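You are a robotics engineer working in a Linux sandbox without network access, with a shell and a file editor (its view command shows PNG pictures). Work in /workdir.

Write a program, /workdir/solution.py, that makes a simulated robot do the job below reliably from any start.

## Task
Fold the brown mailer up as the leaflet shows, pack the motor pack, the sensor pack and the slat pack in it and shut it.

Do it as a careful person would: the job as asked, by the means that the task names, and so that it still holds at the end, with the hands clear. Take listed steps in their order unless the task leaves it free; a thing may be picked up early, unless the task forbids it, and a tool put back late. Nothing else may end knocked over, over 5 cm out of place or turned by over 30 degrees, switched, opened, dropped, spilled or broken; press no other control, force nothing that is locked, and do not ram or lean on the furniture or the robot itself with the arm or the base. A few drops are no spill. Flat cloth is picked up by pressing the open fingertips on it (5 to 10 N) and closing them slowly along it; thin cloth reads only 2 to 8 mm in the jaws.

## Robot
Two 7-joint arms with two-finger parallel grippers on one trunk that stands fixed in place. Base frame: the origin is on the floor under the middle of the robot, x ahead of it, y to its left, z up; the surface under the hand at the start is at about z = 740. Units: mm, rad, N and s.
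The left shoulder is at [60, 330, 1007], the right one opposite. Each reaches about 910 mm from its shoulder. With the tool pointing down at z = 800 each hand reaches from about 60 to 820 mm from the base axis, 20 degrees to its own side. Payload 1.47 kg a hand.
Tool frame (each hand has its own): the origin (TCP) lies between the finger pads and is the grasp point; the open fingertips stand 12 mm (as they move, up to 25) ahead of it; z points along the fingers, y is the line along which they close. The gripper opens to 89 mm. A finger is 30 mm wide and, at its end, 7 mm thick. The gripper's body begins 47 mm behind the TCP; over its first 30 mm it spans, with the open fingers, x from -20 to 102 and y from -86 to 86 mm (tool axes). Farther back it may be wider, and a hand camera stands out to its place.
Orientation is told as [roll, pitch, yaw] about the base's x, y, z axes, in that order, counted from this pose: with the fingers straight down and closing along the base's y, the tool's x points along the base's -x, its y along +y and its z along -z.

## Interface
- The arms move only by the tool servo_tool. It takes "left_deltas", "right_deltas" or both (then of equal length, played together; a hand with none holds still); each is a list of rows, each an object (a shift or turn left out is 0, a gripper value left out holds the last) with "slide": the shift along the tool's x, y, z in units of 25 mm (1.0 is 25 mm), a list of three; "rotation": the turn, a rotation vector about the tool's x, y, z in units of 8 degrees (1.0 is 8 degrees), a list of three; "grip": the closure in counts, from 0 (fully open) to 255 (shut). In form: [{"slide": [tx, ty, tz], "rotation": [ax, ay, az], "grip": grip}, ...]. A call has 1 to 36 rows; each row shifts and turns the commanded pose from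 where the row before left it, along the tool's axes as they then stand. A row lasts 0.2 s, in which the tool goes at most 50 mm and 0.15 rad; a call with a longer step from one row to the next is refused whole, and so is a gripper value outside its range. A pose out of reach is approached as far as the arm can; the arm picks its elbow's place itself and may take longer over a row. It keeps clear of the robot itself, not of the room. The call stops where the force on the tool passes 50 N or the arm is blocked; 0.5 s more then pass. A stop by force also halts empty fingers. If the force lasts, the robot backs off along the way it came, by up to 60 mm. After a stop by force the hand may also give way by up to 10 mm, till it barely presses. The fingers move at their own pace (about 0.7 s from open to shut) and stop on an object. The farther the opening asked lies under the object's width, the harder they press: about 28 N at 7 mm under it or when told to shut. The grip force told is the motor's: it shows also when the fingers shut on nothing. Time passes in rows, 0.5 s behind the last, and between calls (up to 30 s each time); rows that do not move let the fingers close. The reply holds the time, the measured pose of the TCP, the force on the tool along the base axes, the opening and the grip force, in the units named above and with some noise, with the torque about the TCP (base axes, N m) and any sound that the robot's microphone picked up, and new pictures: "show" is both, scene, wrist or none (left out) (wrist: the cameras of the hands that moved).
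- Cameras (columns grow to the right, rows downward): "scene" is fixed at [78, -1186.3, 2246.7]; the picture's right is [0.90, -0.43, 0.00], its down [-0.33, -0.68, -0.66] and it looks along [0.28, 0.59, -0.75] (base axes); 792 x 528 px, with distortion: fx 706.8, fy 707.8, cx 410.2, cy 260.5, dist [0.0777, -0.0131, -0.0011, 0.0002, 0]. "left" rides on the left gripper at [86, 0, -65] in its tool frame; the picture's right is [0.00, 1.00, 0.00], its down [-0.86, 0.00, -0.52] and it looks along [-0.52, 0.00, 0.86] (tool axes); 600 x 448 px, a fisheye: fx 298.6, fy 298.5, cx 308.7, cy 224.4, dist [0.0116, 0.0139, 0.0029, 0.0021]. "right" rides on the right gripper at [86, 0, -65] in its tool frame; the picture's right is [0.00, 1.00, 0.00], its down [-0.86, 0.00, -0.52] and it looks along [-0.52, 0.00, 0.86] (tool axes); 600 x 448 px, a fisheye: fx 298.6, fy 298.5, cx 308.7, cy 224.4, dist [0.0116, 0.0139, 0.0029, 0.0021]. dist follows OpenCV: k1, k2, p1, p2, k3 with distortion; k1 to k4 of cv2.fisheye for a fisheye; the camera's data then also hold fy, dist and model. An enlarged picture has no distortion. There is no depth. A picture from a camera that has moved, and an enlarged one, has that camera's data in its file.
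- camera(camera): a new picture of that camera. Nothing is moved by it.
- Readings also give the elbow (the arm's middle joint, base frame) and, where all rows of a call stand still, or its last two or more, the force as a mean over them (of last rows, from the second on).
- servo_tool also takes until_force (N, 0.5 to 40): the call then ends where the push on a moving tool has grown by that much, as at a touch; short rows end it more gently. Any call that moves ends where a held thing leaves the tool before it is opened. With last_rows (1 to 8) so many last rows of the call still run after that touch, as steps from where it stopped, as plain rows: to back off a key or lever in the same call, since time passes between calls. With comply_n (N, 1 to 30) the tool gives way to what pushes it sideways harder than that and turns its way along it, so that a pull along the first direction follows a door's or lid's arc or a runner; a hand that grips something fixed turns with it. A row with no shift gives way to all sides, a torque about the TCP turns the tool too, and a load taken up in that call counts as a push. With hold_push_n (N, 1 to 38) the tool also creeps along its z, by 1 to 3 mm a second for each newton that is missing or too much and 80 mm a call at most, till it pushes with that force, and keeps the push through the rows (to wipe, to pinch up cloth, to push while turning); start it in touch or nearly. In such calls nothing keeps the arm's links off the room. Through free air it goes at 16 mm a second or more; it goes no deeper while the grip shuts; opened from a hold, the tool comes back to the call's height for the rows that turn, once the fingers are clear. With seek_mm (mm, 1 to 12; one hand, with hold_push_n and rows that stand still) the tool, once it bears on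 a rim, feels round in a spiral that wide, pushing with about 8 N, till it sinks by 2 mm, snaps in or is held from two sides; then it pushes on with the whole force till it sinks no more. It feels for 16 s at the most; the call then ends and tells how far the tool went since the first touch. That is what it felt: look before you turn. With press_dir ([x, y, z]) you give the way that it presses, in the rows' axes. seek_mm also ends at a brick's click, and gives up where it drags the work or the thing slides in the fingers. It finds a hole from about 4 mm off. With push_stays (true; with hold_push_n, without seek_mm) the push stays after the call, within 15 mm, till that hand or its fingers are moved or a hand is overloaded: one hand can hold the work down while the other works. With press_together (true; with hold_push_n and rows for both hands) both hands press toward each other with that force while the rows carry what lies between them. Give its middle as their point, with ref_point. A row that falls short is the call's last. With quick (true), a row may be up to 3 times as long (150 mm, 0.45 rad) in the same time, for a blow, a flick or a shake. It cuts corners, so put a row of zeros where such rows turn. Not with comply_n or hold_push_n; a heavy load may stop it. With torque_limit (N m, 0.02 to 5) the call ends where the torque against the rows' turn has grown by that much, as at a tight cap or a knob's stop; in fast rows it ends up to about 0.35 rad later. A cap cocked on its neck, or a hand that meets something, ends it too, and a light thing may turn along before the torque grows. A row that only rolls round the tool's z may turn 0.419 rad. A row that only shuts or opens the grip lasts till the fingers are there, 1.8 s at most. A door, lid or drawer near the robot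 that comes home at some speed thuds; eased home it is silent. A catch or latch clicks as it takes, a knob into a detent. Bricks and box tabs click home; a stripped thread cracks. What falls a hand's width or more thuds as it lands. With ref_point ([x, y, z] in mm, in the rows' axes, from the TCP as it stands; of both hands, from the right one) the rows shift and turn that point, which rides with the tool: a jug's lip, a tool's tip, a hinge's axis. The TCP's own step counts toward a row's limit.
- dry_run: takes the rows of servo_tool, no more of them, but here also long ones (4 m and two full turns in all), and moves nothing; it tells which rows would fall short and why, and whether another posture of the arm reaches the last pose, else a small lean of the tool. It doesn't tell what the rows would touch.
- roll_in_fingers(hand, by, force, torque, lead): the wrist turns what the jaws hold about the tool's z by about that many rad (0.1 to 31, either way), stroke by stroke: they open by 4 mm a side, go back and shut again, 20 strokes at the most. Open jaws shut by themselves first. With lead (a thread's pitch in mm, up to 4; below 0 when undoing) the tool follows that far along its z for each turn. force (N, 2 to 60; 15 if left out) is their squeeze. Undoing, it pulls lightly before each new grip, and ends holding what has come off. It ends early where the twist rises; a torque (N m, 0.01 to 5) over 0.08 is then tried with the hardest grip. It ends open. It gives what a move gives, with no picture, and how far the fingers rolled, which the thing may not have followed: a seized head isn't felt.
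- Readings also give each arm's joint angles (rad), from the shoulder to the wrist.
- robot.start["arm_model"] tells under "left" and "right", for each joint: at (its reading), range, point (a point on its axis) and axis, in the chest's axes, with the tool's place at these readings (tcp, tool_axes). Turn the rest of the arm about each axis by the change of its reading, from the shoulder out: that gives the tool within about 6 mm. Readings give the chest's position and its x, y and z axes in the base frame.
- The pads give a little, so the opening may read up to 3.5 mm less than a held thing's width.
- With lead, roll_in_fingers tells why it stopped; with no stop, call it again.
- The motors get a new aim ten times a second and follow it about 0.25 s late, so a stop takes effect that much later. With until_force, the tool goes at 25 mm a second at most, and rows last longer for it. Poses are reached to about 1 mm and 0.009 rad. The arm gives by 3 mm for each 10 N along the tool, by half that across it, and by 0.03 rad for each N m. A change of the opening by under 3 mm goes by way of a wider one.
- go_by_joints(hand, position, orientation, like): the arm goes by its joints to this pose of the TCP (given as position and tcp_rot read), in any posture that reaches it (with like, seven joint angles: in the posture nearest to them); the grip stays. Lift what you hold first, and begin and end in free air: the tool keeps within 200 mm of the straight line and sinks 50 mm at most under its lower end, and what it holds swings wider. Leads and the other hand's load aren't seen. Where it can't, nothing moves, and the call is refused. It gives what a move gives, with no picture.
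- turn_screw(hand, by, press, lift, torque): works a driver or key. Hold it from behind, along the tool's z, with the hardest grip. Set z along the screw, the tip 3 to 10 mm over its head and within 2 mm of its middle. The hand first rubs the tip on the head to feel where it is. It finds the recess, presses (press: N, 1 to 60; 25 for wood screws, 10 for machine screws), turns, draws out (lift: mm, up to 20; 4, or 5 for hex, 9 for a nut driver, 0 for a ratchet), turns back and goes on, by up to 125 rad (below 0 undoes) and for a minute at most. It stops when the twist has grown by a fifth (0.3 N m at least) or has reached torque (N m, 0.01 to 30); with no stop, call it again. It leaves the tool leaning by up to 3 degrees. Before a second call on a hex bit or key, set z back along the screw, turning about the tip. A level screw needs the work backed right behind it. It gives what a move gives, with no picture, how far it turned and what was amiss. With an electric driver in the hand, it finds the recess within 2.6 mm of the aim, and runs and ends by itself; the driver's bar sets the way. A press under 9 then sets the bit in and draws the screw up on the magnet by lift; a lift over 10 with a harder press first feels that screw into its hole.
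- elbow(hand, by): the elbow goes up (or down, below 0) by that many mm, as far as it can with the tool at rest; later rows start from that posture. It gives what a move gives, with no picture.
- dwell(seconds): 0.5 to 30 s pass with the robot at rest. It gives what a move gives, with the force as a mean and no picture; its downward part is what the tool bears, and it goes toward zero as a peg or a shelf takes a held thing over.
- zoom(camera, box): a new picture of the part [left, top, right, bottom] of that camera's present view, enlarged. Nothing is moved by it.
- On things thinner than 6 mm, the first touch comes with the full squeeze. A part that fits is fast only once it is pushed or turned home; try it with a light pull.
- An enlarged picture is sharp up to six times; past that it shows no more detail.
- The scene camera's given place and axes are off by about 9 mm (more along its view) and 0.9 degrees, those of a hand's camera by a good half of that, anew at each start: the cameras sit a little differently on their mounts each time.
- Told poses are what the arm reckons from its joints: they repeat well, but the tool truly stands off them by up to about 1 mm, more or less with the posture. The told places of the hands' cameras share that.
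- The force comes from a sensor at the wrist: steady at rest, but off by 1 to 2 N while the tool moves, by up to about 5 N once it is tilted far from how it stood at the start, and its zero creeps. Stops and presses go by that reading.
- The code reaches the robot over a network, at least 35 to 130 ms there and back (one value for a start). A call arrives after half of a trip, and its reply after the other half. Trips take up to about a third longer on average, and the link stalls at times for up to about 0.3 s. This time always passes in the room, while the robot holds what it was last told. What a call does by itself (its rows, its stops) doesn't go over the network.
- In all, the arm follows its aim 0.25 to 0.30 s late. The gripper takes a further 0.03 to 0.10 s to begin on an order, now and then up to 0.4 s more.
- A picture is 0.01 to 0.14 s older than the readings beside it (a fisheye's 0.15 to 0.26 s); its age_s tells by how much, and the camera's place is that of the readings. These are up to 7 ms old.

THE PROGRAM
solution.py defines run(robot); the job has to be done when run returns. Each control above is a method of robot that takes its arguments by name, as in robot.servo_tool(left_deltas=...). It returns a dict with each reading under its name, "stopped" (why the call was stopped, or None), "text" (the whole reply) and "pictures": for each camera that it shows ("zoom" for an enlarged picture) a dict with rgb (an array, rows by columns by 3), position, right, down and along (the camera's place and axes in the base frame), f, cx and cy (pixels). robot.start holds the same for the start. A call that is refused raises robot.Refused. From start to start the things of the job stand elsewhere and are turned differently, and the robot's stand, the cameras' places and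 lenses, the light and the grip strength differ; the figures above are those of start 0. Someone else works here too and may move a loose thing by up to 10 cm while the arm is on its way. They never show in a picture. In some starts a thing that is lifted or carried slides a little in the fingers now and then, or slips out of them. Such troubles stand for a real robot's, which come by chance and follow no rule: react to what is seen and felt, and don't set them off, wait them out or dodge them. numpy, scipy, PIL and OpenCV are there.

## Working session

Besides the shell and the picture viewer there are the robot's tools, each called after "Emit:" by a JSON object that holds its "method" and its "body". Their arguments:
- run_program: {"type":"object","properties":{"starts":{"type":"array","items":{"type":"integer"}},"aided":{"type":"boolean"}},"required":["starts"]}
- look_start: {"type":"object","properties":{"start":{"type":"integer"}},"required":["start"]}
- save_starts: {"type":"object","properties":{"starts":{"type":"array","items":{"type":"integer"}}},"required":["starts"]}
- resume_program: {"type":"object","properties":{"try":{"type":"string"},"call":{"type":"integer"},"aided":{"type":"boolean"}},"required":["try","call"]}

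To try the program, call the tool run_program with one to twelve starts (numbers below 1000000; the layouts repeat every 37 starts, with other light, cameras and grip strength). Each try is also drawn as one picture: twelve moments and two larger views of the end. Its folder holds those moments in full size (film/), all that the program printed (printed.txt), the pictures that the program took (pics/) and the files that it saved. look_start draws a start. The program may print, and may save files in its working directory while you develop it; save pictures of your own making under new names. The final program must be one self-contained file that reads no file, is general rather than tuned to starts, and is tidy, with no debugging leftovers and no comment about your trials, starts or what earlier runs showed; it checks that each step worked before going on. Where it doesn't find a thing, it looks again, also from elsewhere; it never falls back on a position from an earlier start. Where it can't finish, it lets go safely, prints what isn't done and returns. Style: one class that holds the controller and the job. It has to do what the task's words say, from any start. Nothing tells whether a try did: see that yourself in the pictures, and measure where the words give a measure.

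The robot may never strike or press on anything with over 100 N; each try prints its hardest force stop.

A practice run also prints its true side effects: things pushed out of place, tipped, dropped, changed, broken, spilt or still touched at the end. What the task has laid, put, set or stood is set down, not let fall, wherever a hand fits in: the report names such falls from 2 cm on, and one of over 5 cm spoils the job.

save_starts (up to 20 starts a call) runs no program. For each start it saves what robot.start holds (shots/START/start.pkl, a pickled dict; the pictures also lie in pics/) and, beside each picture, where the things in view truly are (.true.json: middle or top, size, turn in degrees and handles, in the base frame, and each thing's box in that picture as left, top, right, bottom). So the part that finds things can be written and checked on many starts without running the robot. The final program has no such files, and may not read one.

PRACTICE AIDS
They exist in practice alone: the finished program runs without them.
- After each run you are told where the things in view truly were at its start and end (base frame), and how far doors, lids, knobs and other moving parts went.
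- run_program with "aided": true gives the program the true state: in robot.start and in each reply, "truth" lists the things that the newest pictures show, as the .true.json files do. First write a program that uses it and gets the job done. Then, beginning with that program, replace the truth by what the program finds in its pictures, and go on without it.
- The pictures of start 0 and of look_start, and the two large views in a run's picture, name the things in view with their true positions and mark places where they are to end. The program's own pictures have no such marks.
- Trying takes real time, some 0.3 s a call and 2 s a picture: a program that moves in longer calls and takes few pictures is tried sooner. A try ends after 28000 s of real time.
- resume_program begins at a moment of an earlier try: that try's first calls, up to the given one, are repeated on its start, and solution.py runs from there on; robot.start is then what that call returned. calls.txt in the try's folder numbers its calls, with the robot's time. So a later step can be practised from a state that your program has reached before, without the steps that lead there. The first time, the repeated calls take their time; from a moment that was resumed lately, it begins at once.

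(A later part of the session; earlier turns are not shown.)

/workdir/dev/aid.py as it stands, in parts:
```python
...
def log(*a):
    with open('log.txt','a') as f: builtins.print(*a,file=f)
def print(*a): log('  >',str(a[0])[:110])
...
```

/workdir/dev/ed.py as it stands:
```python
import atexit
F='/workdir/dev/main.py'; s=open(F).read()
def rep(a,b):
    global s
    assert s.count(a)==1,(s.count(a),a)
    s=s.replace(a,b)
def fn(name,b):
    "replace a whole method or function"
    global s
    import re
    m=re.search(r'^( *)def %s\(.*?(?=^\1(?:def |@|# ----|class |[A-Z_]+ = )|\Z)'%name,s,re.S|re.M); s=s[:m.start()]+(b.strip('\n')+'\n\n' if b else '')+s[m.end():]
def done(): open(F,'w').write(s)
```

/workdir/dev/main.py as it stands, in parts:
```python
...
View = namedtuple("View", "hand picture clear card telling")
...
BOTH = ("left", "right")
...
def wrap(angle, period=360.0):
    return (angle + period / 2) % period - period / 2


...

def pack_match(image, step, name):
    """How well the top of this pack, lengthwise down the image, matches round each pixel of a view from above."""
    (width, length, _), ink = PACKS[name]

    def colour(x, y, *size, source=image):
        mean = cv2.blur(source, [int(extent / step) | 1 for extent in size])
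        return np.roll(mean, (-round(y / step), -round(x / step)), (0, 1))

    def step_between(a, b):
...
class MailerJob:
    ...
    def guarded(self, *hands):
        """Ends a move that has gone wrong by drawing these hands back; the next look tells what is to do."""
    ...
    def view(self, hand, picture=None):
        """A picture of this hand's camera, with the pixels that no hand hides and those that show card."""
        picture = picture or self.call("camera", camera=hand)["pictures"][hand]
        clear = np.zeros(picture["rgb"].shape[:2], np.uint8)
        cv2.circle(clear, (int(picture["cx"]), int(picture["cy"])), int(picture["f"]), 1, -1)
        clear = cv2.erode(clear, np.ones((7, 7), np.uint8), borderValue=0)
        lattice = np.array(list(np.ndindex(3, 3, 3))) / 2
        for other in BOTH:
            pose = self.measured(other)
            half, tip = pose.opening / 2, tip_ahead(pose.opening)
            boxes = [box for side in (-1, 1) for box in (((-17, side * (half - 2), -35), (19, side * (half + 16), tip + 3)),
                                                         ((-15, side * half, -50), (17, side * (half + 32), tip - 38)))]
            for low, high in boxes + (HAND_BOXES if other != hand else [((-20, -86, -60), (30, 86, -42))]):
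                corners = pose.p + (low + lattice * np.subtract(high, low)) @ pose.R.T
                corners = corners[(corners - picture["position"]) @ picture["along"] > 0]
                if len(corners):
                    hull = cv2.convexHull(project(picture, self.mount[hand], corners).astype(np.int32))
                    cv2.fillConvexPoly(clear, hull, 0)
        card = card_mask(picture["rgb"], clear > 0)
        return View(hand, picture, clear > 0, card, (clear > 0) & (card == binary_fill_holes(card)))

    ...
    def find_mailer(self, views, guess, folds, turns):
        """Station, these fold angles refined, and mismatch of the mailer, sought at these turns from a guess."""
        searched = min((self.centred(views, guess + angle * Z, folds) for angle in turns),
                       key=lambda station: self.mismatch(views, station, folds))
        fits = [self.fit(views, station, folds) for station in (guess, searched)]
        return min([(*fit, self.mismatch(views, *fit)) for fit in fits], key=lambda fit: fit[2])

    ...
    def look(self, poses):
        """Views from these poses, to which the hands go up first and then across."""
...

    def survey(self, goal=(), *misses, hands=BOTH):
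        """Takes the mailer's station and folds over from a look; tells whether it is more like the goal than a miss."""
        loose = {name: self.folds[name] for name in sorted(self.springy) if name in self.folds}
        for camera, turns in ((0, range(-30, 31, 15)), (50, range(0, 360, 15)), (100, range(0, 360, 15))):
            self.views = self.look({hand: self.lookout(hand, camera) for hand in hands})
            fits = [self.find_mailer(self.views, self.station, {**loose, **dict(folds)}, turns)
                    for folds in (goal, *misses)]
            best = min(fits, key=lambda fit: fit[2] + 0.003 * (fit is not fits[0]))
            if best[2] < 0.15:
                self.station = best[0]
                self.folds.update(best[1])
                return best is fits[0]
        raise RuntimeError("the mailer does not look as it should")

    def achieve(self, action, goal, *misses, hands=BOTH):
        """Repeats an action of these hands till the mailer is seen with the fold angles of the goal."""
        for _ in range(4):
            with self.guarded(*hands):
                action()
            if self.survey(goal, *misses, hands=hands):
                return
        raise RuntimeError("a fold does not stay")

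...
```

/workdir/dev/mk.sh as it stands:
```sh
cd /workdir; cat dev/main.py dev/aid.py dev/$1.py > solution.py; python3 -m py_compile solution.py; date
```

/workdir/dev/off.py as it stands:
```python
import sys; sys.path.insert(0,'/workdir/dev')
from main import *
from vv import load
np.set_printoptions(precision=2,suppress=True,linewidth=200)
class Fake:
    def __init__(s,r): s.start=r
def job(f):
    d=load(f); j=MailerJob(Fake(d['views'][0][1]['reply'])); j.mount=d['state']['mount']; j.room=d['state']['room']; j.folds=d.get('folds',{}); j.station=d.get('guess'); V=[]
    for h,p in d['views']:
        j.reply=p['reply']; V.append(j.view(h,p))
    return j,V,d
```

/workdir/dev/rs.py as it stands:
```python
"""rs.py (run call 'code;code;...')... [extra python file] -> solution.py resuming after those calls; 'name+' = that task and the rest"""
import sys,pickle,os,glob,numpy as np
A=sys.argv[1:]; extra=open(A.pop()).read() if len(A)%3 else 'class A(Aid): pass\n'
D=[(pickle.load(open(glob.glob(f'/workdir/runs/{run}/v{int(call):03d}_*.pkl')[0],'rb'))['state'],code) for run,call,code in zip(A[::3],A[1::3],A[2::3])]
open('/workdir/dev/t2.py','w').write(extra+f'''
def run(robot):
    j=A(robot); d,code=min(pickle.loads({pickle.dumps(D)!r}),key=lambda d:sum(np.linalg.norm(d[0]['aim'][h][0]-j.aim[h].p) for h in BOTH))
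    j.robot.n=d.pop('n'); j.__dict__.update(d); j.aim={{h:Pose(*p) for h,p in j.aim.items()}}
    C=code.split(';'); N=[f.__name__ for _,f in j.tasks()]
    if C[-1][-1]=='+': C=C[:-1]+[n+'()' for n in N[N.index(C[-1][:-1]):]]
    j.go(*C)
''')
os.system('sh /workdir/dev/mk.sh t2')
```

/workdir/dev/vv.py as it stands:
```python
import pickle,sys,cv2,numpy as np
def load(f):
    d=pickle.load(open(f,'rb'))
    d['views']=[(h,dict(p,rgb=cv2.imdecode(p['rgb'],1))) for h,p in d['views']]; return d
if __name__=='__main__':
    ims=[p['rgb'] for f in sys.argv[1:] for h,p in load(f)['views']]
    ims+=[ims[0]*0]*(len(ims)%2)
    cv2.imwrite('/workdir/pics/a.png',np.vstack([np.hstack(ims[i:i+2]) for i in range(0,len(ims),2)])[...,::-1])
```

View /workdir/pics/a.png

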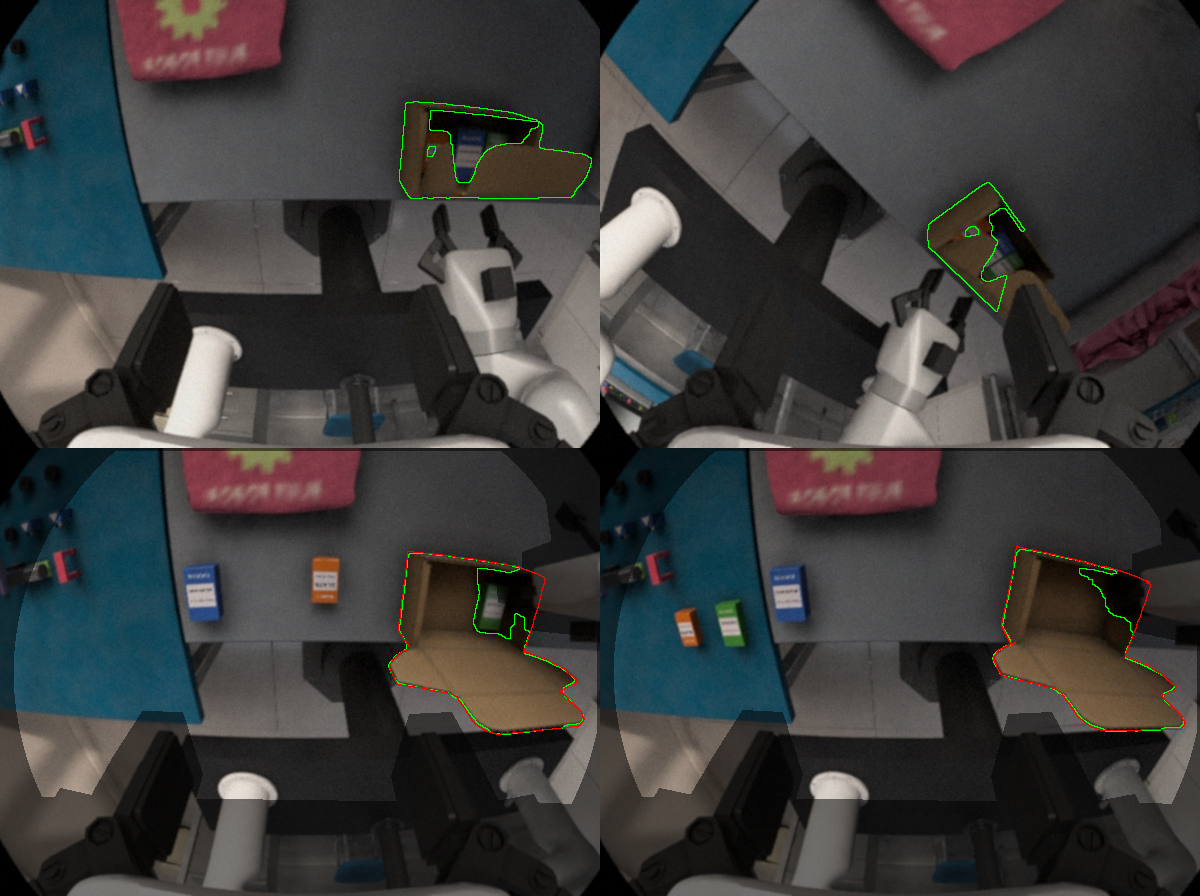

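```bash
cd /workdir/dev && cat > reg.py <<'E'
"refit all saved surveys of these runs"
from off import *
import glob,collections
S=collections.defaultdict(list)
for f in sorted(sum([glob.glob(f'../runs/{p}*/v*.pkl') for p in sys.argv[1:]],[])):
    k=f.split('/v')[1][4:-4]
    if k in('end','lidcheck') or k.startswith('pack') and len(k)==6 or '053_start25' in f or '053_start22/v' in f and f.split('/v')[1]>'31': continue
    j,V,d=job(f); loose={n:j.folds[n] for n in('back wall','lid') if n in j.folds}
    if j.folds.get(('inner wall',-1),0)>80 and k not in('low','lock'): loose.pop('back wall'); j.folds['back wall']=90
    F=[j.find_mailer(V,j.station,{**loose,**dict(o)},range(-30,31,15)) for o in d['outcomes'] or [()]]
    b=min(F,key=lambda x:x[2]+.003*(x is not F[0])); e=b[0]-d['true']; e[2]=wrap(e[2]); S[k].append([100*b[2],*abs(e),min([100*(x[2]-F[0][2]) for x in F[1:]]+[99])])
    if b is not F[0] or b[2]>.08 or abs(e).max()>4: print(f[8:],[round(100*x[2]) for x in F],e)
for k,v in S.items(): v=np.array(v); print('%-12s'%k[:12],len(v),'mean',v.mean(0)[:4].round(1),'max',v.max(0)[:4].round(1),'margin %.1f'%v[:,4].min())
E
python3 - <<'E'
from ed import *
rep('''        return View(hand, picture, clear > 0, card, (clear > 0) & (card == binary_fill_holes(card)))''',
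'''        return View(hand, picture, clear > 0, card, telling_mask(picture["rgb"], clear > 0, card))''')
rep('''def pack_match(''','''def telling_mask(rgb, clear, card):
    """The pixels that show either card or surely no mailer: not its shaded inside, nor what lies in it."""
    hull = np.zeros(card.shape, np.uint8)
    if card.any():
        cv2.fillConvexPoly(hull, cv2.convexHull(cv2.findNonZero(np.uint8(card))), 1)
    unknown = (hull > 0) & (~clear | (cv2.blur(rgb, (3, 3)).max(axis=2) < 32))
    return clear & (card | ~binary_fill_holes(card | unknown))


def pack_match(''')
done()
E
time python3 reg.py 053 054
```

```text
053_start22/v274_packs_inside.pkl [11] [-0.73 -0.73 -0.03]
053_start24/v412_l.pkl [9, 21] [ 0.63  1.83 -0.2 ]
053_start24/v424_l.pkl [8, 15, 21] [ 0.16  1.53 -0.37]
054_start25/v224_hold_walls_upright.pkl [10] [ -6.01 -25.34   0.07]
054_start25/v236_low.pkl [3, 2, 23] [-2.09 -1.11  0.07]
lay_blank    14 mean [2.2 1.  0.7 0.1] max [2.8 2.1 2.2 0.4] margin 99.0
raise_walls  5 mean [2.2 1.2 0.8 0.3] max [2.7 1.8 1.9 0.7] margin 9.8
bw           5 mean [3.2 1.1 0.5 0.4] max [3.5 2.4 1.6 0.8] margin 6.6
fw           5 mean [3.7 0.8 0.8 0.3] max [4.3 1.4 1.7 0.5] margin 3.4
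slide        13 mean [2.8 0.8 0.7 0.2] max [4.  2.  1.5 0.6] margin 99.0
rfe          5 mean [2.1 1.  0.5 0.1] max [2.9 1.3 1.1 0.2] margin -0.0
turn_ears_in 5 mean [3.1 1.  1.3 0.3] max [3.4 1.8 1.8 0.7] margin 99.0
lfe          5 mean [3.3 0.6 1.1 0.1] max [3.7 1.6 1.9 0.4] margin -0.1
low          13 mean [3.7 1.  1.5 0.2] max [4.8 2.1 3.  0.6] margin -0.8
lock         12 mean [3.5 0.8 1.2 0.2] max [4.5 1.8 3.3 0.6] margin 3.3
fold_side_wa 6 mean [2.8 1.  0.8 0.2] max [3.5 1.4 2.2 0.4] margin 99.0
row          12 mean [3.1 0.9 0.8 0.2] max [3.9 1.4 2.1 0.7] margin 0.7
packs_inside 36 mean [3.7 0.7 0.9 0.2] max [11.5  2.2  1.5  0.6] margin 99.0
rlw          5 mean [3.7 0.8 1.  0.4] max [4.  1.8 1.4 0.6] margin 0.4
llw          5 mean [3.9 1.1 0.9 0.3] max [4.4 2.5 1.5 0.6] margin 0.5
tf           5 mean [5.1 0.6 0.7 0.3] max [6.  1.4 1.3 0.4] margin 2.2
l            21 mean [5.5 1.3 0.8 0.2] max [8.9 2.8 2.2 1. ] margin 5.8
hold_walls_u 2 mean [ 8.7  3.3 13.1  0.1] max [ 9.9  6.  25.3  0.1] margin 99.0
put_in       2 mean [3.2 0.3 1.2 0. ] max [3.3 0.5 1.3 0. ] margin 99.0
shut_lid     1 mean [4.5 0.  1.2 0.2] max [4.5 0.  1.2 0.2] margin 7.3
real	1m10.400s
user	1m9.700s
sys	0m0.468s
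```

```bash
cd /workdir/dev && python3 - <<'E'
from ed import *
rep('''    def survey(self, goal=(), *misses, hands=BOTH):
        """Takes the mailer's station and folds over from a look; tells whether it is more like the goal than a miss."""''',
'''    def survey(self, goal=(), *misses, hands=BOTH, margin=0.004):
        """Takes the mailer's station and folds over from a look.

        Tells whether they are those of the goal, that is, no miss fits better by more than the margin.
        """''')
rep('fit[2] + 0.003 *','fit[2] + margin *')
rep('''        for _ in range(4):
            with self.guarded(*hands):
                action()
            if self.survey(goal, *misses, hands=hands):''','''        for margin in (0.004, 0.012, 0.02, 0.02):
            with self.guarded(*hands):
                action()
            if self.survey(goal, *misses, hands=hands, margin=margin):''')
done()
E
cat > odd.py <<'E'
"only the odd lines of the newest run's logs"
import glob,re,sys,os,time
n=sys.argv[1] if sys.argv[1:] else sorted(os.listdir('/workdir/runs'))[-1][:3]
for d in sorted(glob.glob(f'/workdir/runs/{n}_*')):
    if not os.path.exists(d+'/log.txt'): print(d[14:],open(d+'/printed.txt').read().strip()[:600]); continue
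    L=open(d+'/log.txt').read().splitlines(); print(d[14:],'clicks',sum(l.count('click') for l in L)); ins=[l for l in L if l.startswith('   in')]
    for l in L:
        m=re.search(r' m(\d+)',l); e=re.search(r' e (-?\d+),(-?\d+),(-?\d+)',l)
        if (re.search('MISS|>|FAIL|END|thud|tilt|refused| q \[|lid seen|  pack ',l) or m and int(m[1])>9 or e and max(abs(int(x)) for x in e.groups())>4 or ins and l is ins[-1]): print('  ',re.sub(' +',' ',l)[:170])
print(time.ctime())
E
sh mk.sh t1
```

```text
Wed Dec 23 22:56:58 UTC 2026
```

Emit:
{"method": "run_program", "body": {"starts": [370,372,373,375,376,377,378,380,381,383,384,386], "aided": true}}

```text
start 370: the program ran to its end; ended at 949 s after 416 calls; force stops 0; side effects: none; picture: runs/055_start370/film.png
truly, at the start (base frame, mm): brown mailer middle [571.0, -218.0, 741.0], turned -111.0 degrees; motor pack middle [426.0, 228.0, 753.0], turned 2.0 degrees; brown mailer inside top [575.0, -220.0, 743.0], turned -111.0 degrees; sensor pack middle [418.0, 51.0, 750.0], turned -53.0 degrees; slat pack middle [509.0, -19.0, 750.0], turned -109.0 degrees; folded pink t-shirt middle [650.0, 147.0, 771.0], turned -89.0 degrees; folded pink t-shirt middle [658.0, 152.0, 750.0], turned -91.0 degrees; brown mailer right front ear middle [455.0, -290.0, 741.0], turned to -0.0 degrees (shut 90.0, open 0.0); brown mailer front wall middle [493.0, -188.0, 741.0], turned to 0.0 degrees (shut 90.0, open 0.0); brown mailer left front ear middle [532.0, -87.0, 741.0], turned to -0.0 degrees (shut 90.0, open 0.0); brown mailer right outer wall middle [529.0, -329.0, 741.0], turned to -0.0 degrees (shut 90.0, open 0.0); brown mailer right wall top middle [517.0, -361.0, 741.0], turned to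 0.0 degrees (shut 90.0, open 0.0); brown mailer right inner wall middle [506.0, -392.0, 741.0], turned to 0.0 degrees (shut 90.0, open 0.0); brown mailer left inner wall middle [637.0, -44.0, 741.0], turned to 0.0 degrees (shut 90.0, open 0.0); motor clamp middle [500.0, 455.0, 758.0], turned -90.0 degrees; brown mailer left wall top middle [625.0, -75.0, 741.0], turned to 0.0 degrees (shut 90.0, open 0.0)
truly, at the end (base frame, mm): brown mailer middle [450.0, 39.0, 741.0], turned 92.0 degrees; brown mailer back wall middle [397.0, 37.0, 772.0], turned to 91.3 degrees (shut 90.0, open 0.0); brown mailer lid middle [450.0, 39.0, 800.0], turned to 91.3 degrees (shut 90.0, open 0.0); brown mailer left wall top middle [453.0, -46.0, 802.0], turned to 91.1 degrees (shut 90.0, open 0.0); brown mailer right wall top middle [446.0, 124.0, 802.0], turned to 91.5 degrees (shut 90.0, open 0.0); brown mailer left lid wing middle [452.0, -36.0, 778.0], turned to 96.5 degrees (shut 90.0, open 0.0); brown mailer right lid wing middle [446.0, 113.0, 778.0], turned to 97.5 degrees (shut 90.0, open 0.0); brown mailer left inner wall middle [453.0, -43.0, 772.0], turned to 88.2 degrees (shut 90.0, open 0.0); brown mailer right inner wall middle [447.0, 120.0, 772.0], turned to 87.8 degrees (shut 90.0, open 0.0); brown mailer left outer wall middle [453.0, -50.0, 772.0], turned to 89.5 degrees (shut 90.0, open 0.0); brown mailer right outer wall middle [446.0, 127.0, 772.0], turned to 89.5 degrees (shut 90.0, open 0.0); brown mailer tuck flap middle [501.0, 41.0, 771.0], turned to 88.2 degrees (shut 90.0, open 0.0); brown mailer front wall middle [505.0, 41.0, 772.0], turned to 87.2 degrees (shut 90.0, open 0.0); folded pink t-shirt middle [650.0, 147.0, 771.0], turned -89.0 degrees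; folded pink t-shirt middle [658.0, 152.0, 750.0], turned -91.0 degrees; motor clamp middle [500.0, 455.0, 758.0], turned -90.0 degrees
truly, parts that move: brown mailer right front ear turns from 90 (shut) to 0 (open) degrees: -0 at the start, -5.3 to 159.9 on the way, 89.5 at the end; brown mailer front wall turns from 90 (shut) to 0 (open) degrees: 0 at the start, 0 to 137.2 on the way, 87.2 at the end; brown mailer left front ear turns from 90 (shut) to 0 (open) degrees: -0 at the start, -5.3 to 158.7 on the way, 89.5 at the end; brown mailer right outer wall turns from 90 (shut) to 0 (open) degrees: -0 at the start, -0 to 90.4 on the way, 89.5 at the end; brown mailer right wall top turns from 90 (shut) to 0 (open) degrees: 0 at the start, 0 to 99.5 on the way, 91.5 at the end; brown mailer right inner wall turns from 90 (shut) to 0 (open) degrees: 0 at the start, 0 to 109.1 on the way, 87.8 at the end; brown mailer left inner wall turns from 90 (shut) to 0 (open) degrees: 0 at the start, 0 to 109.1 on the way, 88.2 at the end; brown mailer left wall top turns from 90 (shut) to 0 (open) degrees: 0 at the start, 0 to 99.6 on the way, 91.1 at the end

start 372: the program ran to its end; ended at 992 s after 437 calls; force stops 0; side effects: none; picture: runs/055_start372/film.png
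truly, at the start (base frame, mm): brown mailer middle [526.0, -191.0, 741.0], turned -127.0 degrees; motor pack middle [430.0, 22.0, 753.0], turned -92.0 degrees; brown mailer inside top [530.0, -194.0, 743.0], turned -127.0 degrees; sensor pack middle [456.0, 92.0, 750.0], turned 115.0 degrees; slat pack middle [468.0, 241.0, 750.0], turned 149.0 degrees; brown mailer front wall middle [459.0, -141.0, 741.0], turned to 0.0 degrees (shut 90.0, open 0.0); brown mailer right front ear middle [394.0, -228.0, 741.0], turned to -0.0 degrees (shut 90.0, open 0.0); brown mailer right outer wall middle [455.0, -286.0, 741.0], turned to -0.0 degrees (shut 90.0, open 0.0); folded pink t-shirt middle [650.0, 147.0, 771.0], turned -89.0 degrees; brown mailer right wall top middle [434.0, -313.0, 741.0], turned to 0.0 degrees (shut 90.0, open 0.0); brown mailer left front ear middle [526.0, -55.0, 741.0], turned to -0.0 degrees (shut 90.0, open 0.0); brown mailer right inner wall middle [414.0, -340.0, 741.0], turned to 0.0 degrees (shut 90.0, open 0.0); folded pink t-shirt middle [658.0, 152.0, 750.0], turned -91.0 degrees; brown mailer back wall middle [594.0, -242.0, 741.0], turned to -0.0 degrees (shut 90.0, open 0.0); brown mailer right back ear middle [527.0, -328.0, 741.0], turned to 0.0 degrees (shut 90.0, open 0.0); brown mailer left outer wall middle [598.0, -96.0, 741.0], turned to -0.0 degrees (shut 90.0, open 0.0)
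truly, at the end (base frame, mm): brown mailer middle [451.0, 40.0, 741.0], turned 91.0 degrees; brown mailer back wall middle [398.0, 39.0, 772.0], turned to 91.2 degrees (shut 90.0, open 0.0); brown mailer lid middle [451.0, 40.0, 800.0], turned to 91.3 degrees (shut 90.0, open 0.0); brown mailer right wall top middle [450.0, 125.0, 803.0], turned to 90.0 degrees (shut 90.0, open 0.0); brown mailer right lid wing middle [449.0, 114.0, 778.0], turned to 96.3 degrees (shut 90.0, open 0.0); brown mailer left wall top middle [452.0, -45.0, 802.0], turned to 90.8 degrees (shut 90.0, open 0.0); brown mailer left lid wing middle [451.0, -35.0, 778.0], turned to 95.8 degrees (shut 90.0, open 0.0); brown mailer right inner wall middle [450.0, 121.0, 773.0], turned to 89.3 degrees (shut 90.0, open 0.0); brown mailer left inner wall middle [452.0, -41.0, 772.0], turned to 88.5 degrees (shut 90.0, open 0.0); brown mailer right outer wall middle [450.0, 128.0, 772.0], turned to 89.5 degrees (shut 90.0, open 0.0); brown mailer left outer wall middle [452.0, -49.0, 772.0], turned to 89.5 degrees (shut 90.0, open 0.0); brown mailer tuck flap middle [502.0, 41.0, 771.0], turned to 88.2 degrees (shut 90.0, open 0.0); brown mailer front wall middle [506.0, 41.0, 772.0], turned to 87.3 degrees (shut 90.0, open 0.0); brown mailer left front ear middle [484.0, -45.0, 772.0], turned to 89.5 degrees (shut 90.0, open 0.0); folded pink t-shirt middle [650.0, 147.0, 771.0], turned -89.0 degrees; motor clamp middle [500.0, 455.0, 758.0], turned -90.0 degrees
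truly, parts that move: brown mailer front wall turns from 90 (shut) to 0 (open) degrees: 0 at the start, 0 to 136.3 on the way, 87.3 at the end; brown mailer right front ear turns from 90 (shut) to 0 (open) degrees: -0 at the start, -3.5 to 157.8 on the way, 89.5 at the end; brown mailer right outer wall turns from 90 (shut) to 0 (open) degrees: -0 at the start, -0 to 90.4 on the way, 89.5 at the end; brown mailer right wall top turns from 90 (shut) to 0 (open) degrees: 0 at the start, 0 to 99.2 on the way, 90 at the end; brown mailer left front ear turns from 90 (shut) to 0 (open) degrees: -0 at the start, -3.5 to 156.2 on the way, 89.5 at the end; brown mailer right inner wall turns from 90 (shut) to 0 (open) degrees: 0 at the start, 0 to 104.9 on the way, 89.3 at the end; brown mailer back wall turns from 90 (shut) to 0 (open) degrees: -0 at the start, -0 to 139.5 on the way, 91.2 at the end; brown mailer right back ear turns from 90 (shut) to 0 (open) degrees: 0 at the start, -1.2 to 148.8 on the way, 89.5 at the end

start 373: the program ran to its end; ended at 690 s after 321 calls; force stops 1, the hardest at 50 N; side effects: mailer left side is still touched; mailer left inner is still touched; picture: runs/055_start373/film.png
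truly, at the start (base frame, mm): brown mailer middle [611.0, -179.0, 741.0], turned -92.0 degrees; motor pack middle [401.0, -6.0, 753.0], turned -37.0 degrees; brown mailer inside top [615.0, -179.0, 743.0], turned -92.0 degrees; sensor pack middle [469.0, 112.0, 750.0], turned 92.0 degrees; slat pack middle [464.0, 214.0, 750.0], turned -31.0 degrees; brown mailer right front ear middle [523.0, -284.0, 741.0], turned to -0.0 degrees (shut 90.0, open 0.0); brown mailer front wall middle [527.0, -176.0, 741.0], turned to 0.0 degrees (shut 90.0, open 0.0); folded pink t-shirt middle [650.0, 147.0, 771.0], turned -89.0 degrees; brown mailer right outer wall middle [606.0, -298.0, 741.0], turned to -0.0 degrees (shut 90.0, open 0.0); brown mailer left front ear middle [532.0, -67.0, 741.0], turned to -0.0 degrees (shut 90.0, open 0.0); folded pink t-shirt middle [658.0, 152.0, 750.0], turned -91.0 degrees; brown mailer right wall top middle [604.0, -332.0, 741.0], turned to 0.0 degrees (shut 90.0, open 0.0); brown mailer right inner wall middle [603.0, -365.0, 741.0], turned to 0.0 degrees (shut 90.0, open 0.0); motor clamp middle [500.0, 455.0, 758.0], turned -90.0 degrees; brown mailer left inner wall middle [619.0, 7.0, 741.0], turned to 0.0 degrees (shut 90.0, open 0.0); brown mailer left outer wall middle [616.0, -60.0, 741.0], turned to -0.0 degrees (shut 90.0, open 0.0)
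truly, at the end (base frame, mm): brown mailer middle [459.0, -107.0, 745.0], turned 90.0 degrees; motor pack middle [436.0, 240.0, 753.0], turned 90.0 degrees; brown mailer inside top [455.0, -107.0, 746.0], turned 90.0 degrees; sensor pack middle [393.0, 346.0, 750.0], turned 90.0 degrees; slat pack middle [393.0, 436.0, 750.0], turned -90.0 degrees; brown mailer left wall top middle [459.0, -194.0, 804.0], turned to 88.4 degrees (shut 90.0, open 0.0); brown mailer left front ear middle [491.0, -193.0, 773.0], turned to 89.5 degrees (shut 90.0, open 0.0); brown mailer left inner wall middle [459.0, -190.0, 774.0], turned to 92.0 degrees (shut 90.0, open 0.0); brown mailer left outer wall middle [459.0, -196.0, 773.0], turned to 89.6 degrees (shut 90.0, open 0.0); brown mailer left back ear middle [428.0, -193.0, 772.0], turned to 89.5 degrees (shut 90.0, open 0.0); brown mailer front wall middle [514.0, -107.0, 775.0], turned to 87.0 degrees (shut 90.0, open 0.0); brown mailer left lid wing middle [402.0, -209.0, 856.0], turned to 0.1 degrees (shut 90.0, open 0.0); brown mailer back wall middle [404.0, -108.0, 775.0], turned to 88.1 degrees (shut 90.0, open 0.0); brown mailer lid middle [401.0, -110.0, 858.0], turned to 0.3 degrees (shut 90.0, open 0.0); brown mailer right front ear middle [490.0, -22.0, 777.0], turned to 88.1 degrees (shut 90.0, open 0.0); brown mailer tuck flap middle [400.0, -112.0, 937.0], turned to 0.8 degrees (shut 90.0, open 0.0)
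truly, parts that move: brown mailer right front ear turns from 90 (shut) to 0 (open) degrees: -0 at the start, -3.7 to 159 on the way, 88.1 at the end; brown mailer front wall turns from 90 (shut) to 0 (open) degrees: 0 at the start, 0 to 136.2 on the way, 87 at the end; brown mailer right outer wall turns from 90 (shut) to 0 (open) degrees: -0 at the start, -0 to 90.4 on the way, 88.6 at the end; brown mailer left front ear turns from 90 (shut) to 0 (open) degrees: -0 at the start, -3.7 to 157.3 on the way, 89.5 at the end; brown mailer right wall top turns from 90 (shut) to 0 (open) degrees: 0 at the start, 0 to 98.8 on the way, 56.4 at the end; brown mailer right inner wall turns from 90 (shut) to 0 (open) degrees: 0 at the start, 0 to 121.8 on the way, 104 at the end; brown mailer left inner wall turns from 90 (shut) to 0 (open) degrees: 0 at the start, 0 to 109 on the way, 92 at the end; brown mailer left outer wall turns from 90 (shut) to 0 (open) degrees: -0 at the start, -0.1 to 90.4 on the way, 89.6 at the end

start 375: the program ran to its end; ended at 821 s after 406 calls; force stops 0; side effects: mailer right front ear is still touched; mailer right back ear is still touched; picture: runs/055_start375/film.png
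truly, at the start (base frame, mm): brown mailer middle [568.0, -222.0, 741.0], turned -99.0 degrees; motor pack middle [453.0, 45.0, 753.0], turned -81.0 degrees; brown mailer inside top [572.0, -222.0, 743.0], turned -99.0 degrees; sensor pack middle [462.0, 132.0, 750.0], turned -42.0 degrees; slat pack middle [397.0, 283.0, 750.0], turned -160.0 degrees; folded pink t-shirt middle [650.0, 147.0, 771.0], turned -89.0 degrees; brown mailer right front ear middle [469.0, -316.0, 741.0], turned to -0.0 degrees (shut 90.0, open 0.0); brown mailer front wall middle [485.0, -208.0, 741.0], turned to 0.0 degrees (shut 90.0, open 0.0); folded pink t-shirt middle [658.0, 152.0, 750.0], turned -91.0 degrees; brown mailer right outer wall middle [549.0, -339.0, 741.0], turned to -0.0 degrees (shut 90.0, open 0.0); brown mailer left inner wall middle [598.0, -38.0, 741.0], turned to 0.0 degrees (shut 90.0, open 0.0); brown mailer right wall top middle [544.0, -373.0, 741.0], turned to 0.0 degrees (shut 90.0, open 0.0); brown mailer left front ear middle [504.0, -101.0, 741.0], turned to -0.0 degrees (shut 90.0, open 0.0); brown mailer left wall top middle [593.0, -71.0, 741.0], turned to 0.0 degrees (shut 90.0, open 0.0); brown mailer right inner wall middle [539.0, -406.0, 741.0], turned to 0.0 degrees (shut 90.0, open 0.0); brown mailer left outer wall middle [587.0, -104.0, 741.0], turned to -0.0 degrees (shut 90.0, open 0.0)
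truly, at the end (base frame, mm): brown mailer middle [425.0, 140.0, 744.0], turned 99.0 degrees; motor pack middle [418.0, 389.0, 753.0], turned -80.0 degrees; brown mailer inside top [421.0, 139.0, 745.0], turned 99.0 degrees; sensor pack middle [387.0, 423.0, 750.0], turned -80.0 degrees; slat pack middle [391.0, 459.0, 750.0], turned -80.0 degrees; brown mailer right front ear middle [443.0, 229.0, 775.0], turned to 89.9 degrees (shut 90.0, open 0.0); brown mailer right back ear middle [381.0, 218.0, 773.0], turned to 89.9 degrees (shut 90.0, open 0.0); brown mailer right outer wall middle [406.0, 257.0, 744.0], turned to 0.3 degrees (shut 90.0, open 0.0); brown mailer right wall top middle [400.0, 290.0, 744.0], turned to 0.4 degrees (shut 90.0, open 0.0); brown mailer right lid wing middle [356.0, 229.0, 858.0], turned to 1.4 degrees (shut 90.0, open 0.0); brown mailer front wall middle [481.0, 149.0, 774.0], turned to 85.0 degrees (shut 90.0, open 0.0); brown mailer back wall middle [372.0, 131.0, 774.0], turned to 90.5 degrees (shut 90.0, open 0.0); brown mailer right inner wall middle [395.0, 323.0, 745.0], turned to 0.4 degrees (shut 90.0, open 0.0); brown mailer lid middle [371.0, 131.0, 857.0], turned to -1.0 degrees (shut 90.0, open 0.0); brown mailer left back ear middle [409.0, 51.0, 773.0], turned to 90.2 degrees (shut 90.0, open 0.0); brown mailer left front ear middle [471.0, 61.0, 775.0], turned to 88.7 degrees (shut 90.0, open 0.0)
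truly, parts that move: brown mailer right front ear turns from 90 (shut) to 0 (open) degrees: -0 at the start, -3.9 to 158.5 on the way, 89.9 at the end; brown mailer front wall turns from 90 (shut) to 0 (open) degrees: 0 at the start, 0 to 136.6 on the way, 85 at the end; brown mailer right outer wall turns from 90 (shut) to 0 (open) degrees: -0 at the start, -0.4 to 2.4 on the way, 0.3 at the end; brown mailer left inner wall turns from 90 (shut) to 0 (open) degrees: 0 at the start, -140 to 3.8 on the way, -109.6 at the end; brown mailer right wall top turns from 90 (shut) to 0 (open) degrees: 0 at the start, 0 to 1 on the way, 0.4 at the end; brown mailer left front ear turns from 90 (shut) to 0 (open) degrees: -0 at the start, -3.9 to 158.6 on the way, 88.7 at the end; brown mailer left wall top turns from 90 (shut) to 0 (open) degrees: 0 at the start, -10.4 to 162.7 on the way, 155.8 at the end; brown mailer right inner wall turns from 90 (shut) to 0 (open) degrees: 0 at the start, 0 to 0.9 on the way, 0.4 at the end

start 376: the program ran to its end; ended at 958 s after 426 calls; force stops 0; side effects: none; picture: runs/055_start376/film.png
truly, at the start (base frame, mm): brown mailer middle [555.0, -223.0, 741.0], turned -92.0 degrees; motor pack middle [424.0, -75.0, 753.0], turned 1.0 degrees; brown mailer inside top [559.0, -223.0, 743.0], turned -92.0 degrees; sensor pack middle [447.0, 29.0, 750.0], turned 167.0 degrees; slat pack middle [445.0, 134.0, 750.0], turned 167.0 degrees; brown mailer right front ear middle [468.0, -329.0, 741.0], turned to -0.0 degrees (shut 90.0, open 0.0); brown mailer right wall top middle [550.0, -375.0, 741.0], turned to 0.0 degrees (shut 90.0, open 0.0); brown mailer right inner wall middle [549.0, -409.0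, 741.0], turned to 0.0 degrees (shut 90.0, open 0.0); brown mailer right outer wall middle [551.0, -342.0, 741.0], turned to -0.0 degrees (shut 90.0, open 0.0); brown mailer front wall middle [471.0, -220.0, 741.0], turned to 0.0 degrees (shut 90.0, open 0.0); brown mailer right back ear middle [635.0, -334.0, 741.0], turned to 0.0 degrees (shut 90.0, open 0.0); folded pink t-shirt middle [650.0, 97.0, 771.0], turned -89.0 degrees; brown mailer back wall middle [639.0, -225.0, 741.0], turned to -0.0 degrees (shut 90.0, open 0.0); folded pink t-shirt middle [658.0, 102.0, 750.0], turned -91.0 degrees; brown mailer left inner wall middle [561.0, -37.0, 741.0], turned to 0.0 degrees (shut 90.0, open 0.0); brown mailer left wall top middle [560.0, -70.0, 741.0], turned to 0.0 degrees (shut 90.0, open 0.0)
truly, at the end (base frame, mm): brown mailer middle [447.0, -8.0, 741.0], turned 90.0 degrees; brown mailer back wall middle [394.0, -8.0, 772.0], turned to 91.3 degrees (shut 90.0, open 0.0); brown mailer lid middle [447.0, -8.0, 800.0], turned to 91.3 degrees (shut 90.0, open 0.0); brown mailer left wall top middle [447.0, -93.0, 802.0], turned to 90.9 degrees (shut 90.0, open 0.0); brown mailer right wall top middle [447.0, 77.0, 803.0], turned to 88.5 degrees (shut 90.0, open 0.0); brown mailer left lid wing middle [446.0, -82.0, 778.0], turned to 97.7 degrees (shut 90.0, open 0.0); brown mailer right lid wing middle [447.0, 67.0, 778.0], turned to 96.0 degrees (shut 90.0, open 0.0); brown mailer left inner wall middle [447.0, -89.0, 772.0], turned to 88.4 degrees (shut 90.0, open 0.0); brown mailer right inner wall middle [447.0, 73.0, 773.0], turned to 90.8 degrees (shut 90.0, open 0.0); brown mailer left outer wall middle [447.0, -97.0, 772.0], turned to 89.5 degrees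 (shut 90.0, open 0.0); brown mailer right outer wall middle [447.0, 80.0, 772.0], turned to 89.5 degrees (shut 90.0, open 0.0); brown mailer tuck flap middle [499.0, -8.0, 771.0], turned to 88.3 degrees (shut 90.0, open 0.0); brown mailer front wall middle [503.0, -8.0, 772.0], turned to 87.2 degrees (shut 90.0, open 0.0); folded pink t-shirt middle [648.0, 107.0, 771.0], turned -95.0 degrees; folded pink t-shirt middle [657.0, 106.0, 750.0], turned -97.0 degrees; motor clamp middle [500.0, 405.0, 758.0], turned -90.0 degrees
truly, parts that move: brown mailer right front ear turns from 90 (shut) to 0 (open) degrees: -0 at the start, -2.8 to 157.2 on the way, 89.5 at the end; brown mailer right wall top turns from 90 (shut) to 0 (open) degrees: 0 at the start, 0 to 99.4 on the way, 88.5 at the end; brown mailer right inner wall turns from 90 (shut) to 0 (open) degrees: 0 at the start, 0 to 109 on the way, 90.8 at the end; brown mailer right outer wall turns from 90 (shut) to 0 (open) degrees: -0 at the start, -0 to 90.4 on the way, 89.5 at the end; brown mailer front wall turns from 90 (shut) to 0 (open) degrees: 0 at the start, 0 to 135.8 on the way, 87.2 at the end; brown mailer right back ear turns from 90 (shut) to 0 (open) degrees: 0 at the start, -1.1 to 151.5 on the way, 89.5 at the end; brown mailer back wall turns from 90 (shut) to 0 (open) degrees: -0 at the start, -0 to 140.4 on the way, 91.3 at the end; brown mailer left inner wall turns from 90 (shut) to 0 (open) degrees: 0 at the start, 0 to 105 on the way, 88.4 at the end

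start 377: the program ran to its end; ended at 936 s after 429 calls; force stops 0; side effects: none; picture: runs/055_start377/film.png
truly, at the start (base frame, mm): brown mailer middle [587.0, -270.0, 741.0], turned -127.0 degrees; motor pack middle [463.0, -58.0, 753.0], turned 173.0 degrees; brown mailer inside top [590.0, -272.0, 743.0], turned -127.0 degrees; sensor pack middle [489.0, 185.0, 750.0], turned -152.0 degrees; slat pack middle [494.0, 98.0, 750.0], turned -165.0 degrees; brown mailer right front ear middle [455.0, -307.0, 741.0], turned to -0.0 degrees (shut 90.0, open 0.0); brown mailer right wall top middle [496.0, -392.0, 741.0], turned to 0.0 degrees (shut 90.0, open 0.0); brown mailer right outer wall middle [516.0, -365.0, 741.0], turned to -0.0 degrees (shut 90.0, open 0.0); brown mailer right inner wall middle [476.0, -419.0, 741.0], turned to 0.0 degrees (shut 90.0, open 0.0); brown mailer front wall middle [520.0, -219.0, 741.0], turned to 0.0 degrees (shut 90.0, open 0.0); brown mailer right back ear middle [589.0, -407.0, 741.0], turned to 0.0 degrees (shut 90.0, open 0.0); folded pink t-shirt middle [700.0, 97.0, 771.0], turned -89.0 degrees; brown mailer back wall middle [655.0, -321.0, 741.0], turned to -0.0 degrees (shut 90.0, open 0.0); brown mailer left front ear middle [586.0, -133.0, 741.0], turned to -0.0 degrees (shut 90.0, open 0.0); folded pink t-shirt middle [708.0, 102.0, 750.0], turned -91.0 degrees; brown mailer right lid wing middle [662.0, -450.0, 741.0], turned to 0.0 degrees (shut 90.0, open 0.0)
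truly, at the end (base frame, mm): brown mailer middle [500.0, -7.0, 741.0], turned 91.0 degrees; brown mailer back wall middle [446.0, -9.0, 772.0], turned to 91.2 degrees (shut 90.0, open 0.0); brown mailer lid middle [499.0, -8.0, 800.0], turned to 91.3 degrees (shut 90.0, open 0.0); brown mailer right wall top middle [498.0, 78.0, 802.0], turned to 91.9 degrees (shut 90.0, open 0.0); brown mailer left wall top middle [501.0, -93.0, 802.0], turned to 91.2 degrees (shut 90.0, open 0.0); brown mailer right lid wing middle [497.0, 67.0, 778.0], turned to 96.8 degrees (shut 90.0, open 0.0); brown mailer right inner wall middle [498.0, 74.0, 772.0], turned to 87.4 degrees (shut 90.0, open 0.0); brown mailer left inner wall middle [501.0, -89.0, 772.0], turned to 88.2 degrees (shut 90.0, open 0.0); brown mailer right outer wall middle [498.0, 81.0, 772.0], turned to 89.6 degrees (shut 90.0, open 0.0); brown mailer left outer wall middle [502.0, -96.0, 772.0], turned to 89.6 degrees (shut 90.0, open 0.0); brown mailer tuck flap middle [551.0, -6.0, 771.0], turned to 88.2 degrees (shut 90.0, open 0.0); brown mailer front wall middle [555.0, -6.0, 772.0], turned to 86.6 degrees (shut 90.0, open 0.0); brown mailer left front ear middle [533.0, -92.0, 772.0], turned to 89.4 degrees (shut 90.0, open 0.0); folded pink t-shirt middle [700.0, 97.0, 771.0], turned -89.0 degrees; motor clamp middle [550.0, 405.0, 758.0], turned -90.0 degrees; folded pink t-shirt middle [708.0, 102.0, 750.0], turned -91.0 degrees
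truly, parts that move: brown mailer right front ear turns from 90 (shut) to 0 (open) degrees: -0 at the start, -3 to 157.5 on the way, 89.4 at the end; brown mailer right wall top turns from 90 (shut) to 0 (open) degrees: 0 at the start, 0 to 98.8 on the way, 91.9 at the end; brown mailer right outer wall turns from 90 (shut) to 0 (open) degrees: -0 at the start, -0 to 90.4 on the way, 89.6 at the end; brown mailer right inner wall turns from 90 (shut) to 0 (open) degrees: 0 at the start, 0 to 102.5 on the way, 87.4 at the end; brown mailer front wall turns from 90 (shut) to 0 (open) degrees: 0 at the start, 0 to 135.8 on the way, 86.6 at the end; brown mailer right back ear turns from 90 (shut) to 0 (open) degrees: 0 at the start, -1.3 to 149.1 on the way, 89.5 at the end; brown mailer back wall turns from 90 (shut) to 0 (open) degrees: -0 at the start, -0.1 to 140.4 on the way, 91.2 at the end; brown mailer left front ear turns from 90 (shut) to 0 (open) degrees: -0 at the start, -3 to 155.3 on the way, 89.4 at the end

start 378: the program ran to its end; ended at 942 s after 421 calls; force stops 0; side effects: none; picture: runs/055_start378/film.png
truly, at the start (base frame, mm): brown mailer middle [477.0, -239.0, 741.0], turned -52.0 degrees; motor pack middle [462.0, 42.0, 753.0], turned 157.0 degrees; brown mailer inside top [481.0, -236.0, 743.0], turned -52.0 degrees; sensor pack middle [449.0, 142.0, 750.0], turned 134.0 degrees; slat pack middle [400.0, 228.0, 750.0], turned 100.0 degrees; brown mailer right outer wall middle [551.0, -332.0, 741.0], turned to -0.0 degrees (shut 90.0, open 0.0); brown mailer right wall top middle [572.0, -359.0, 741.0], turned to 0.0 degrees (shut 90.0, open 0.0); brown mailer right back ear middle [610.0, -272.0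, 741.0], turned to 0.0 degrees (shut 90.0, open 0.0); brown mailer right front ear middle [479.0, -375.0, 741.0], turned to -0.0 degrees (shut 90.0, open 0.0); brown mailer right inner wall middle [593.0, -385.0, 741.0], turned to 0.0 degrees (shut 90.0, open 0.0); brown mailer back wall middle [544.0, -186.0, 741.0], turned to -0.0 degrees (shut 90.0, open 0.0); brown mailer front wall middle [411.0, -291.0, 741.0], turned to 0.0 degrees (shut 90.0, open 0.0); brown mailer right lid wing middle [671.0, -213.0, 741.0], turned to 0.0 degrees (shut 90.0, open 0.0); brown mailer lid middle [609.0, -135.0, 741.0], turned to -0.0 degrees (shut 90.0, open 0.0); brown mailer left outer wall middle [404.0, -145.0, 741.0], turned to -0.0 degrees (shut 90.0, open 0.0); brown mailer left back ear middle [475.0, -102.0, 741.0], turned to 0.0 degrees (shut 90.0, open 0.0)
truly, at the end (base frame, mm): brown mailer middle [451.0, 40.0, 741.0], turned 90.0 degrees; brown mailer back wall middle [397.0, 40.0, 772.0], turned to 91.3 degrees (shut 90.0, open 0.0); brown mailer lid middle [450.0, 40.0, 800.0], turned to 91.3 degrees (shut 90.0, open 0.0); brown mailer left wall top middle [451.0, -46.0, 802.0], turned to 90.7 degrees (shut 90.0, open 0.0); brown mailer right wall top middle [451.0, 125.0, 803.0], turned to 88.0 degrees (shut 90.0, open 0.0); brown mailer left lid wing middle [450.0, -36.0, 778.0], turned to 94.6 degrees (shut 90.0, open 0.0); brown mailer right lid wing middle [450.0, 115.0, 778.0], turned to 94.9 degrees (shut 90.0, open 0.0); brown mailer left inner wall middle [451.0, -42.0, 772.0], turned to 88.6 degrees (shut 90.0, open 0.0); brown mailer right inner wall middle [451.0, 121.0, 773.0], turned to 91.3 degrees (shut 90.0, open 0.0); brown mailer left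 outer wall middle [451.0, -49.0, 772.0], turned to 89.5 degrees (shut 90.0, open 0.0); brown mailer right outer wall middle [451.0, 128.0, 772.0], turned to 89.5 degrees (shut 90.0, open 0.0); brown mailer tuck flap middle [502.0, 40.0, 771.0], turned to 88.3 degrees (shut 90.0, open 0.0); brown mailer front wall middle [506.0, 40.0, 772.0], turned to 87.2 degrees (shut 90.0, open 0.0); folded pink t-shirt middle [650.0, 147.0, 771.0], turned -89.0 degrees; folded pink t-shirt middle [658.0, 152.0, 750.0], turned -91.0 degrees; motor clamp middle [500.0, 455.0, 758.0], turned -90.0 degrees
truly, parts that move: brown mailer right outer wall turns from 90 (shut) to 0 (open) degrees: -0 at the start, -0 to 90.4 on the way, 89.5 at the end; brown mailer right wall top turns from 90 (shut) to 0 (open) degrees: 0 at the start, 0 to 99.2 on the way, 88 at the end; brown mailer right back ear turns from 90 (shut) to 0 (open) degrees: 0 at the start, -1.1 to 149.6 on the way, 89.5 at the end; brown mailer right front ear turns from 90 (shut) to 0 (open) degrees: -0 at the start, -2.8 to 157.5 on the way, 89.5 at the end; brown mailer right inner wall turns from 90 (shut) to 0 (open) degrees: 0 at the start, 0 to 109 on the way, 91.3 at the end; brown mailer back wall turns from 90 (shut) to 0 (open) degrees: -0 at the start, -0.1 to 140.5 on the way, 91.3 at the end; brown mailer front wall turns from 90 (shut) to 0 (open) degrees: 0 at the start, 0 to 135.9 on the way, 87.2 at the end; brown mailer right lid wing turns from 90 (shut) to 0 (open) degrees: 0 at the start, 0 to 162.4 on the way, 94.9 at the end

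start 380: the program ran to its end; ended at 945 s after 432 calls; force stops 0; side effects: none; picture: runs/055_start380/film.png
truly, at the start (base frame, mm): brown mailer middle [597.0, -196.0, 741.0], turned -104.0 degrees; motor pack middle [412.0, 16.0, 753.0], turned -76.0 degrees; brown mailer inside top [601.0, -197.0, 743.0], turned -104.0 degrees; sensor pack middle [456.0, 141.0, 750.0], turned -74.0 degrees; slat pack middle [416.0, 219.0, 750.0], turned -34.0 degrees; folded pink t-shirt middle [650.0, 147.0, 771.0], turned -89.0 degrees; brown mailer right front ear middle [490.0, -281.0, 741.0], turned to -0.0 degrees (shut 90.0, open 0.0); brown mailer front wall middle [515.0, -175.0, 741.0], turned to 0.0 degrees (shut 90.0, open 0.0); folded pink t-shirt middle [658.0, 152.0, 750.0], turned -91.0 degrees; brown mailer left front ear middle [543.0, -70.0, 741.0], turned to -0.0 degrees (shut 90.0, open 0.0); brown mailer left inner wall middle [642.0, -15.0, 741.0], turned to 0.0 degrees (shut 90.0, open 0.0); brown mailer left wall top middle [634.0, -48.0, 741.0], turned to 0.0 degrees (shut 90.0, open 0.0); brown mailer right outer wall middle [568.0, -311.0, 741.0], turned to -0.0 degrees (shut 90.0, open 0.0); brown mailer right wall top middle [559.0, -344.0, 741.0], turned to 0.0 degrees (shut 90.0, open 0.0); brown mailer left outer wall middle [626.0, -81.0, 741.0], turned to -0.0 degrees (shut 90.0, open 0.0); brown mailer right inner wall middle [551.0, -376.0, 741.0], turned to 0.0 degrees (shut 90.0, open 0.0)
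truly, at the end (base frame, mm): brown mailer middle [458.0, 38.0, 741.0], turned 93.0 degrees; brown mailer back wall middle [405.0, 36.0, 772.0], turned to 91.3 degrees (shut 90.0, open 0.0); brown mailer lid middle [458.0, 38.0, 800.0], turned to 91.3 degrees (shut 90.0, open 0.0); brown mailer right wall top middle [454.0, 123.0, 803.0], turned to 88.5 degrees (shut 90.0, open 0.0); brown mailer right lid wing middle [453.0, 113.0, 778.0], turned to 94.7 degrees (shut 90.0, open 0.0); brown mailer left wall top middle [462.0, -47.0, 802.0], turned to 90.5 degrees (shut 90.0, open 0.0); brown mailer left lid wing middle [461.0, -37.0, 778.0], turned to 94.1 degrees (shut 90.0, open 0.0); brown mailer right inner wall middle [454.0, 120.0, 773.0], turned to 90.9 degrees (shut 90.0, open 0.0); brown mailer left inner wall middle [462.0, -43.0, 772.0], turned to 88.8 degrees (shut 90.0, open 0.0); brown mailer right outer wall middle [454.0, 127.0, 772.0], turned to 89.5 degrees (shut 90.0, open 0.0); brown mailer left outer wall middle [462.0, -50.0, 772.0], turned to 89.5 degrees (shut 90.0, open 0.0); brown mailer tuck flap middle [509.0, 41.0, 771.0], turned to 88.2 degrees (shut 90.0, open 0.0); brown mailer front wall middle [514.0, 41.0, 772.0], turned to 87.0 degrees (shut 90.0, open 0.0); brown mailer left front ear middle [494.0, -45.0, 772.0], turned to 89.4 degrees (shut 90.0, open 0.0); folded pink t-shirt middle [649.0, 150.0, 771.0], turned -91.0 degrees; folded pink t-shirt middle [658.0, 153.0, 750.0], turned -93.0 degrees
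truly, parts that move: brown mailer right front ear turns from 90 (shut) to 0 (open) degrees: -0 at the start, -4.5 to 159.4 on the way, 89.4 at the end; brown mailer front wall turns from 90 (shut) to 0 (open) degrees: 0 at the start, 0 to 136.6 on the way, 87 at the end; brown mailer left front ear turns from 90 (shut) to 0 (open) degrees: -0 at the start, -4.5 to 157.7 on the way, 89.4 at the end; brown mailer left inner wall turns from 90 (shut) to 0 (open) degrees: 0 at the start, 0 to 109 on the way, 88.8 at the end; brown mailer left wall top turns from 90 (shut) to 0 (open) degrees: 0 at the start, -0.3 to 99.5 on the way, 90.5 at the end; brown mailer right outer wall turns from 90 (shut) to 0 (open) degrees: -0 at the start, -0.9 to 90.4 on the way, 89.5 at the end; brown mailer right wall top turns from 90 (shut) to 0 (open) degrees: 0 at the start, 0 to 98.9 on the way, 88.5 at the end; brown mailer left outer wall turns from 90 (shut) to 0 (open) degrees: -0 at the start, -0.1 to 90.4 on the way, 89.5 at the end

start 381: the program ran to its end; ended at 964 s after 444 calls; force stops 0; side effects: none; picture: runs/055_start381/film.png
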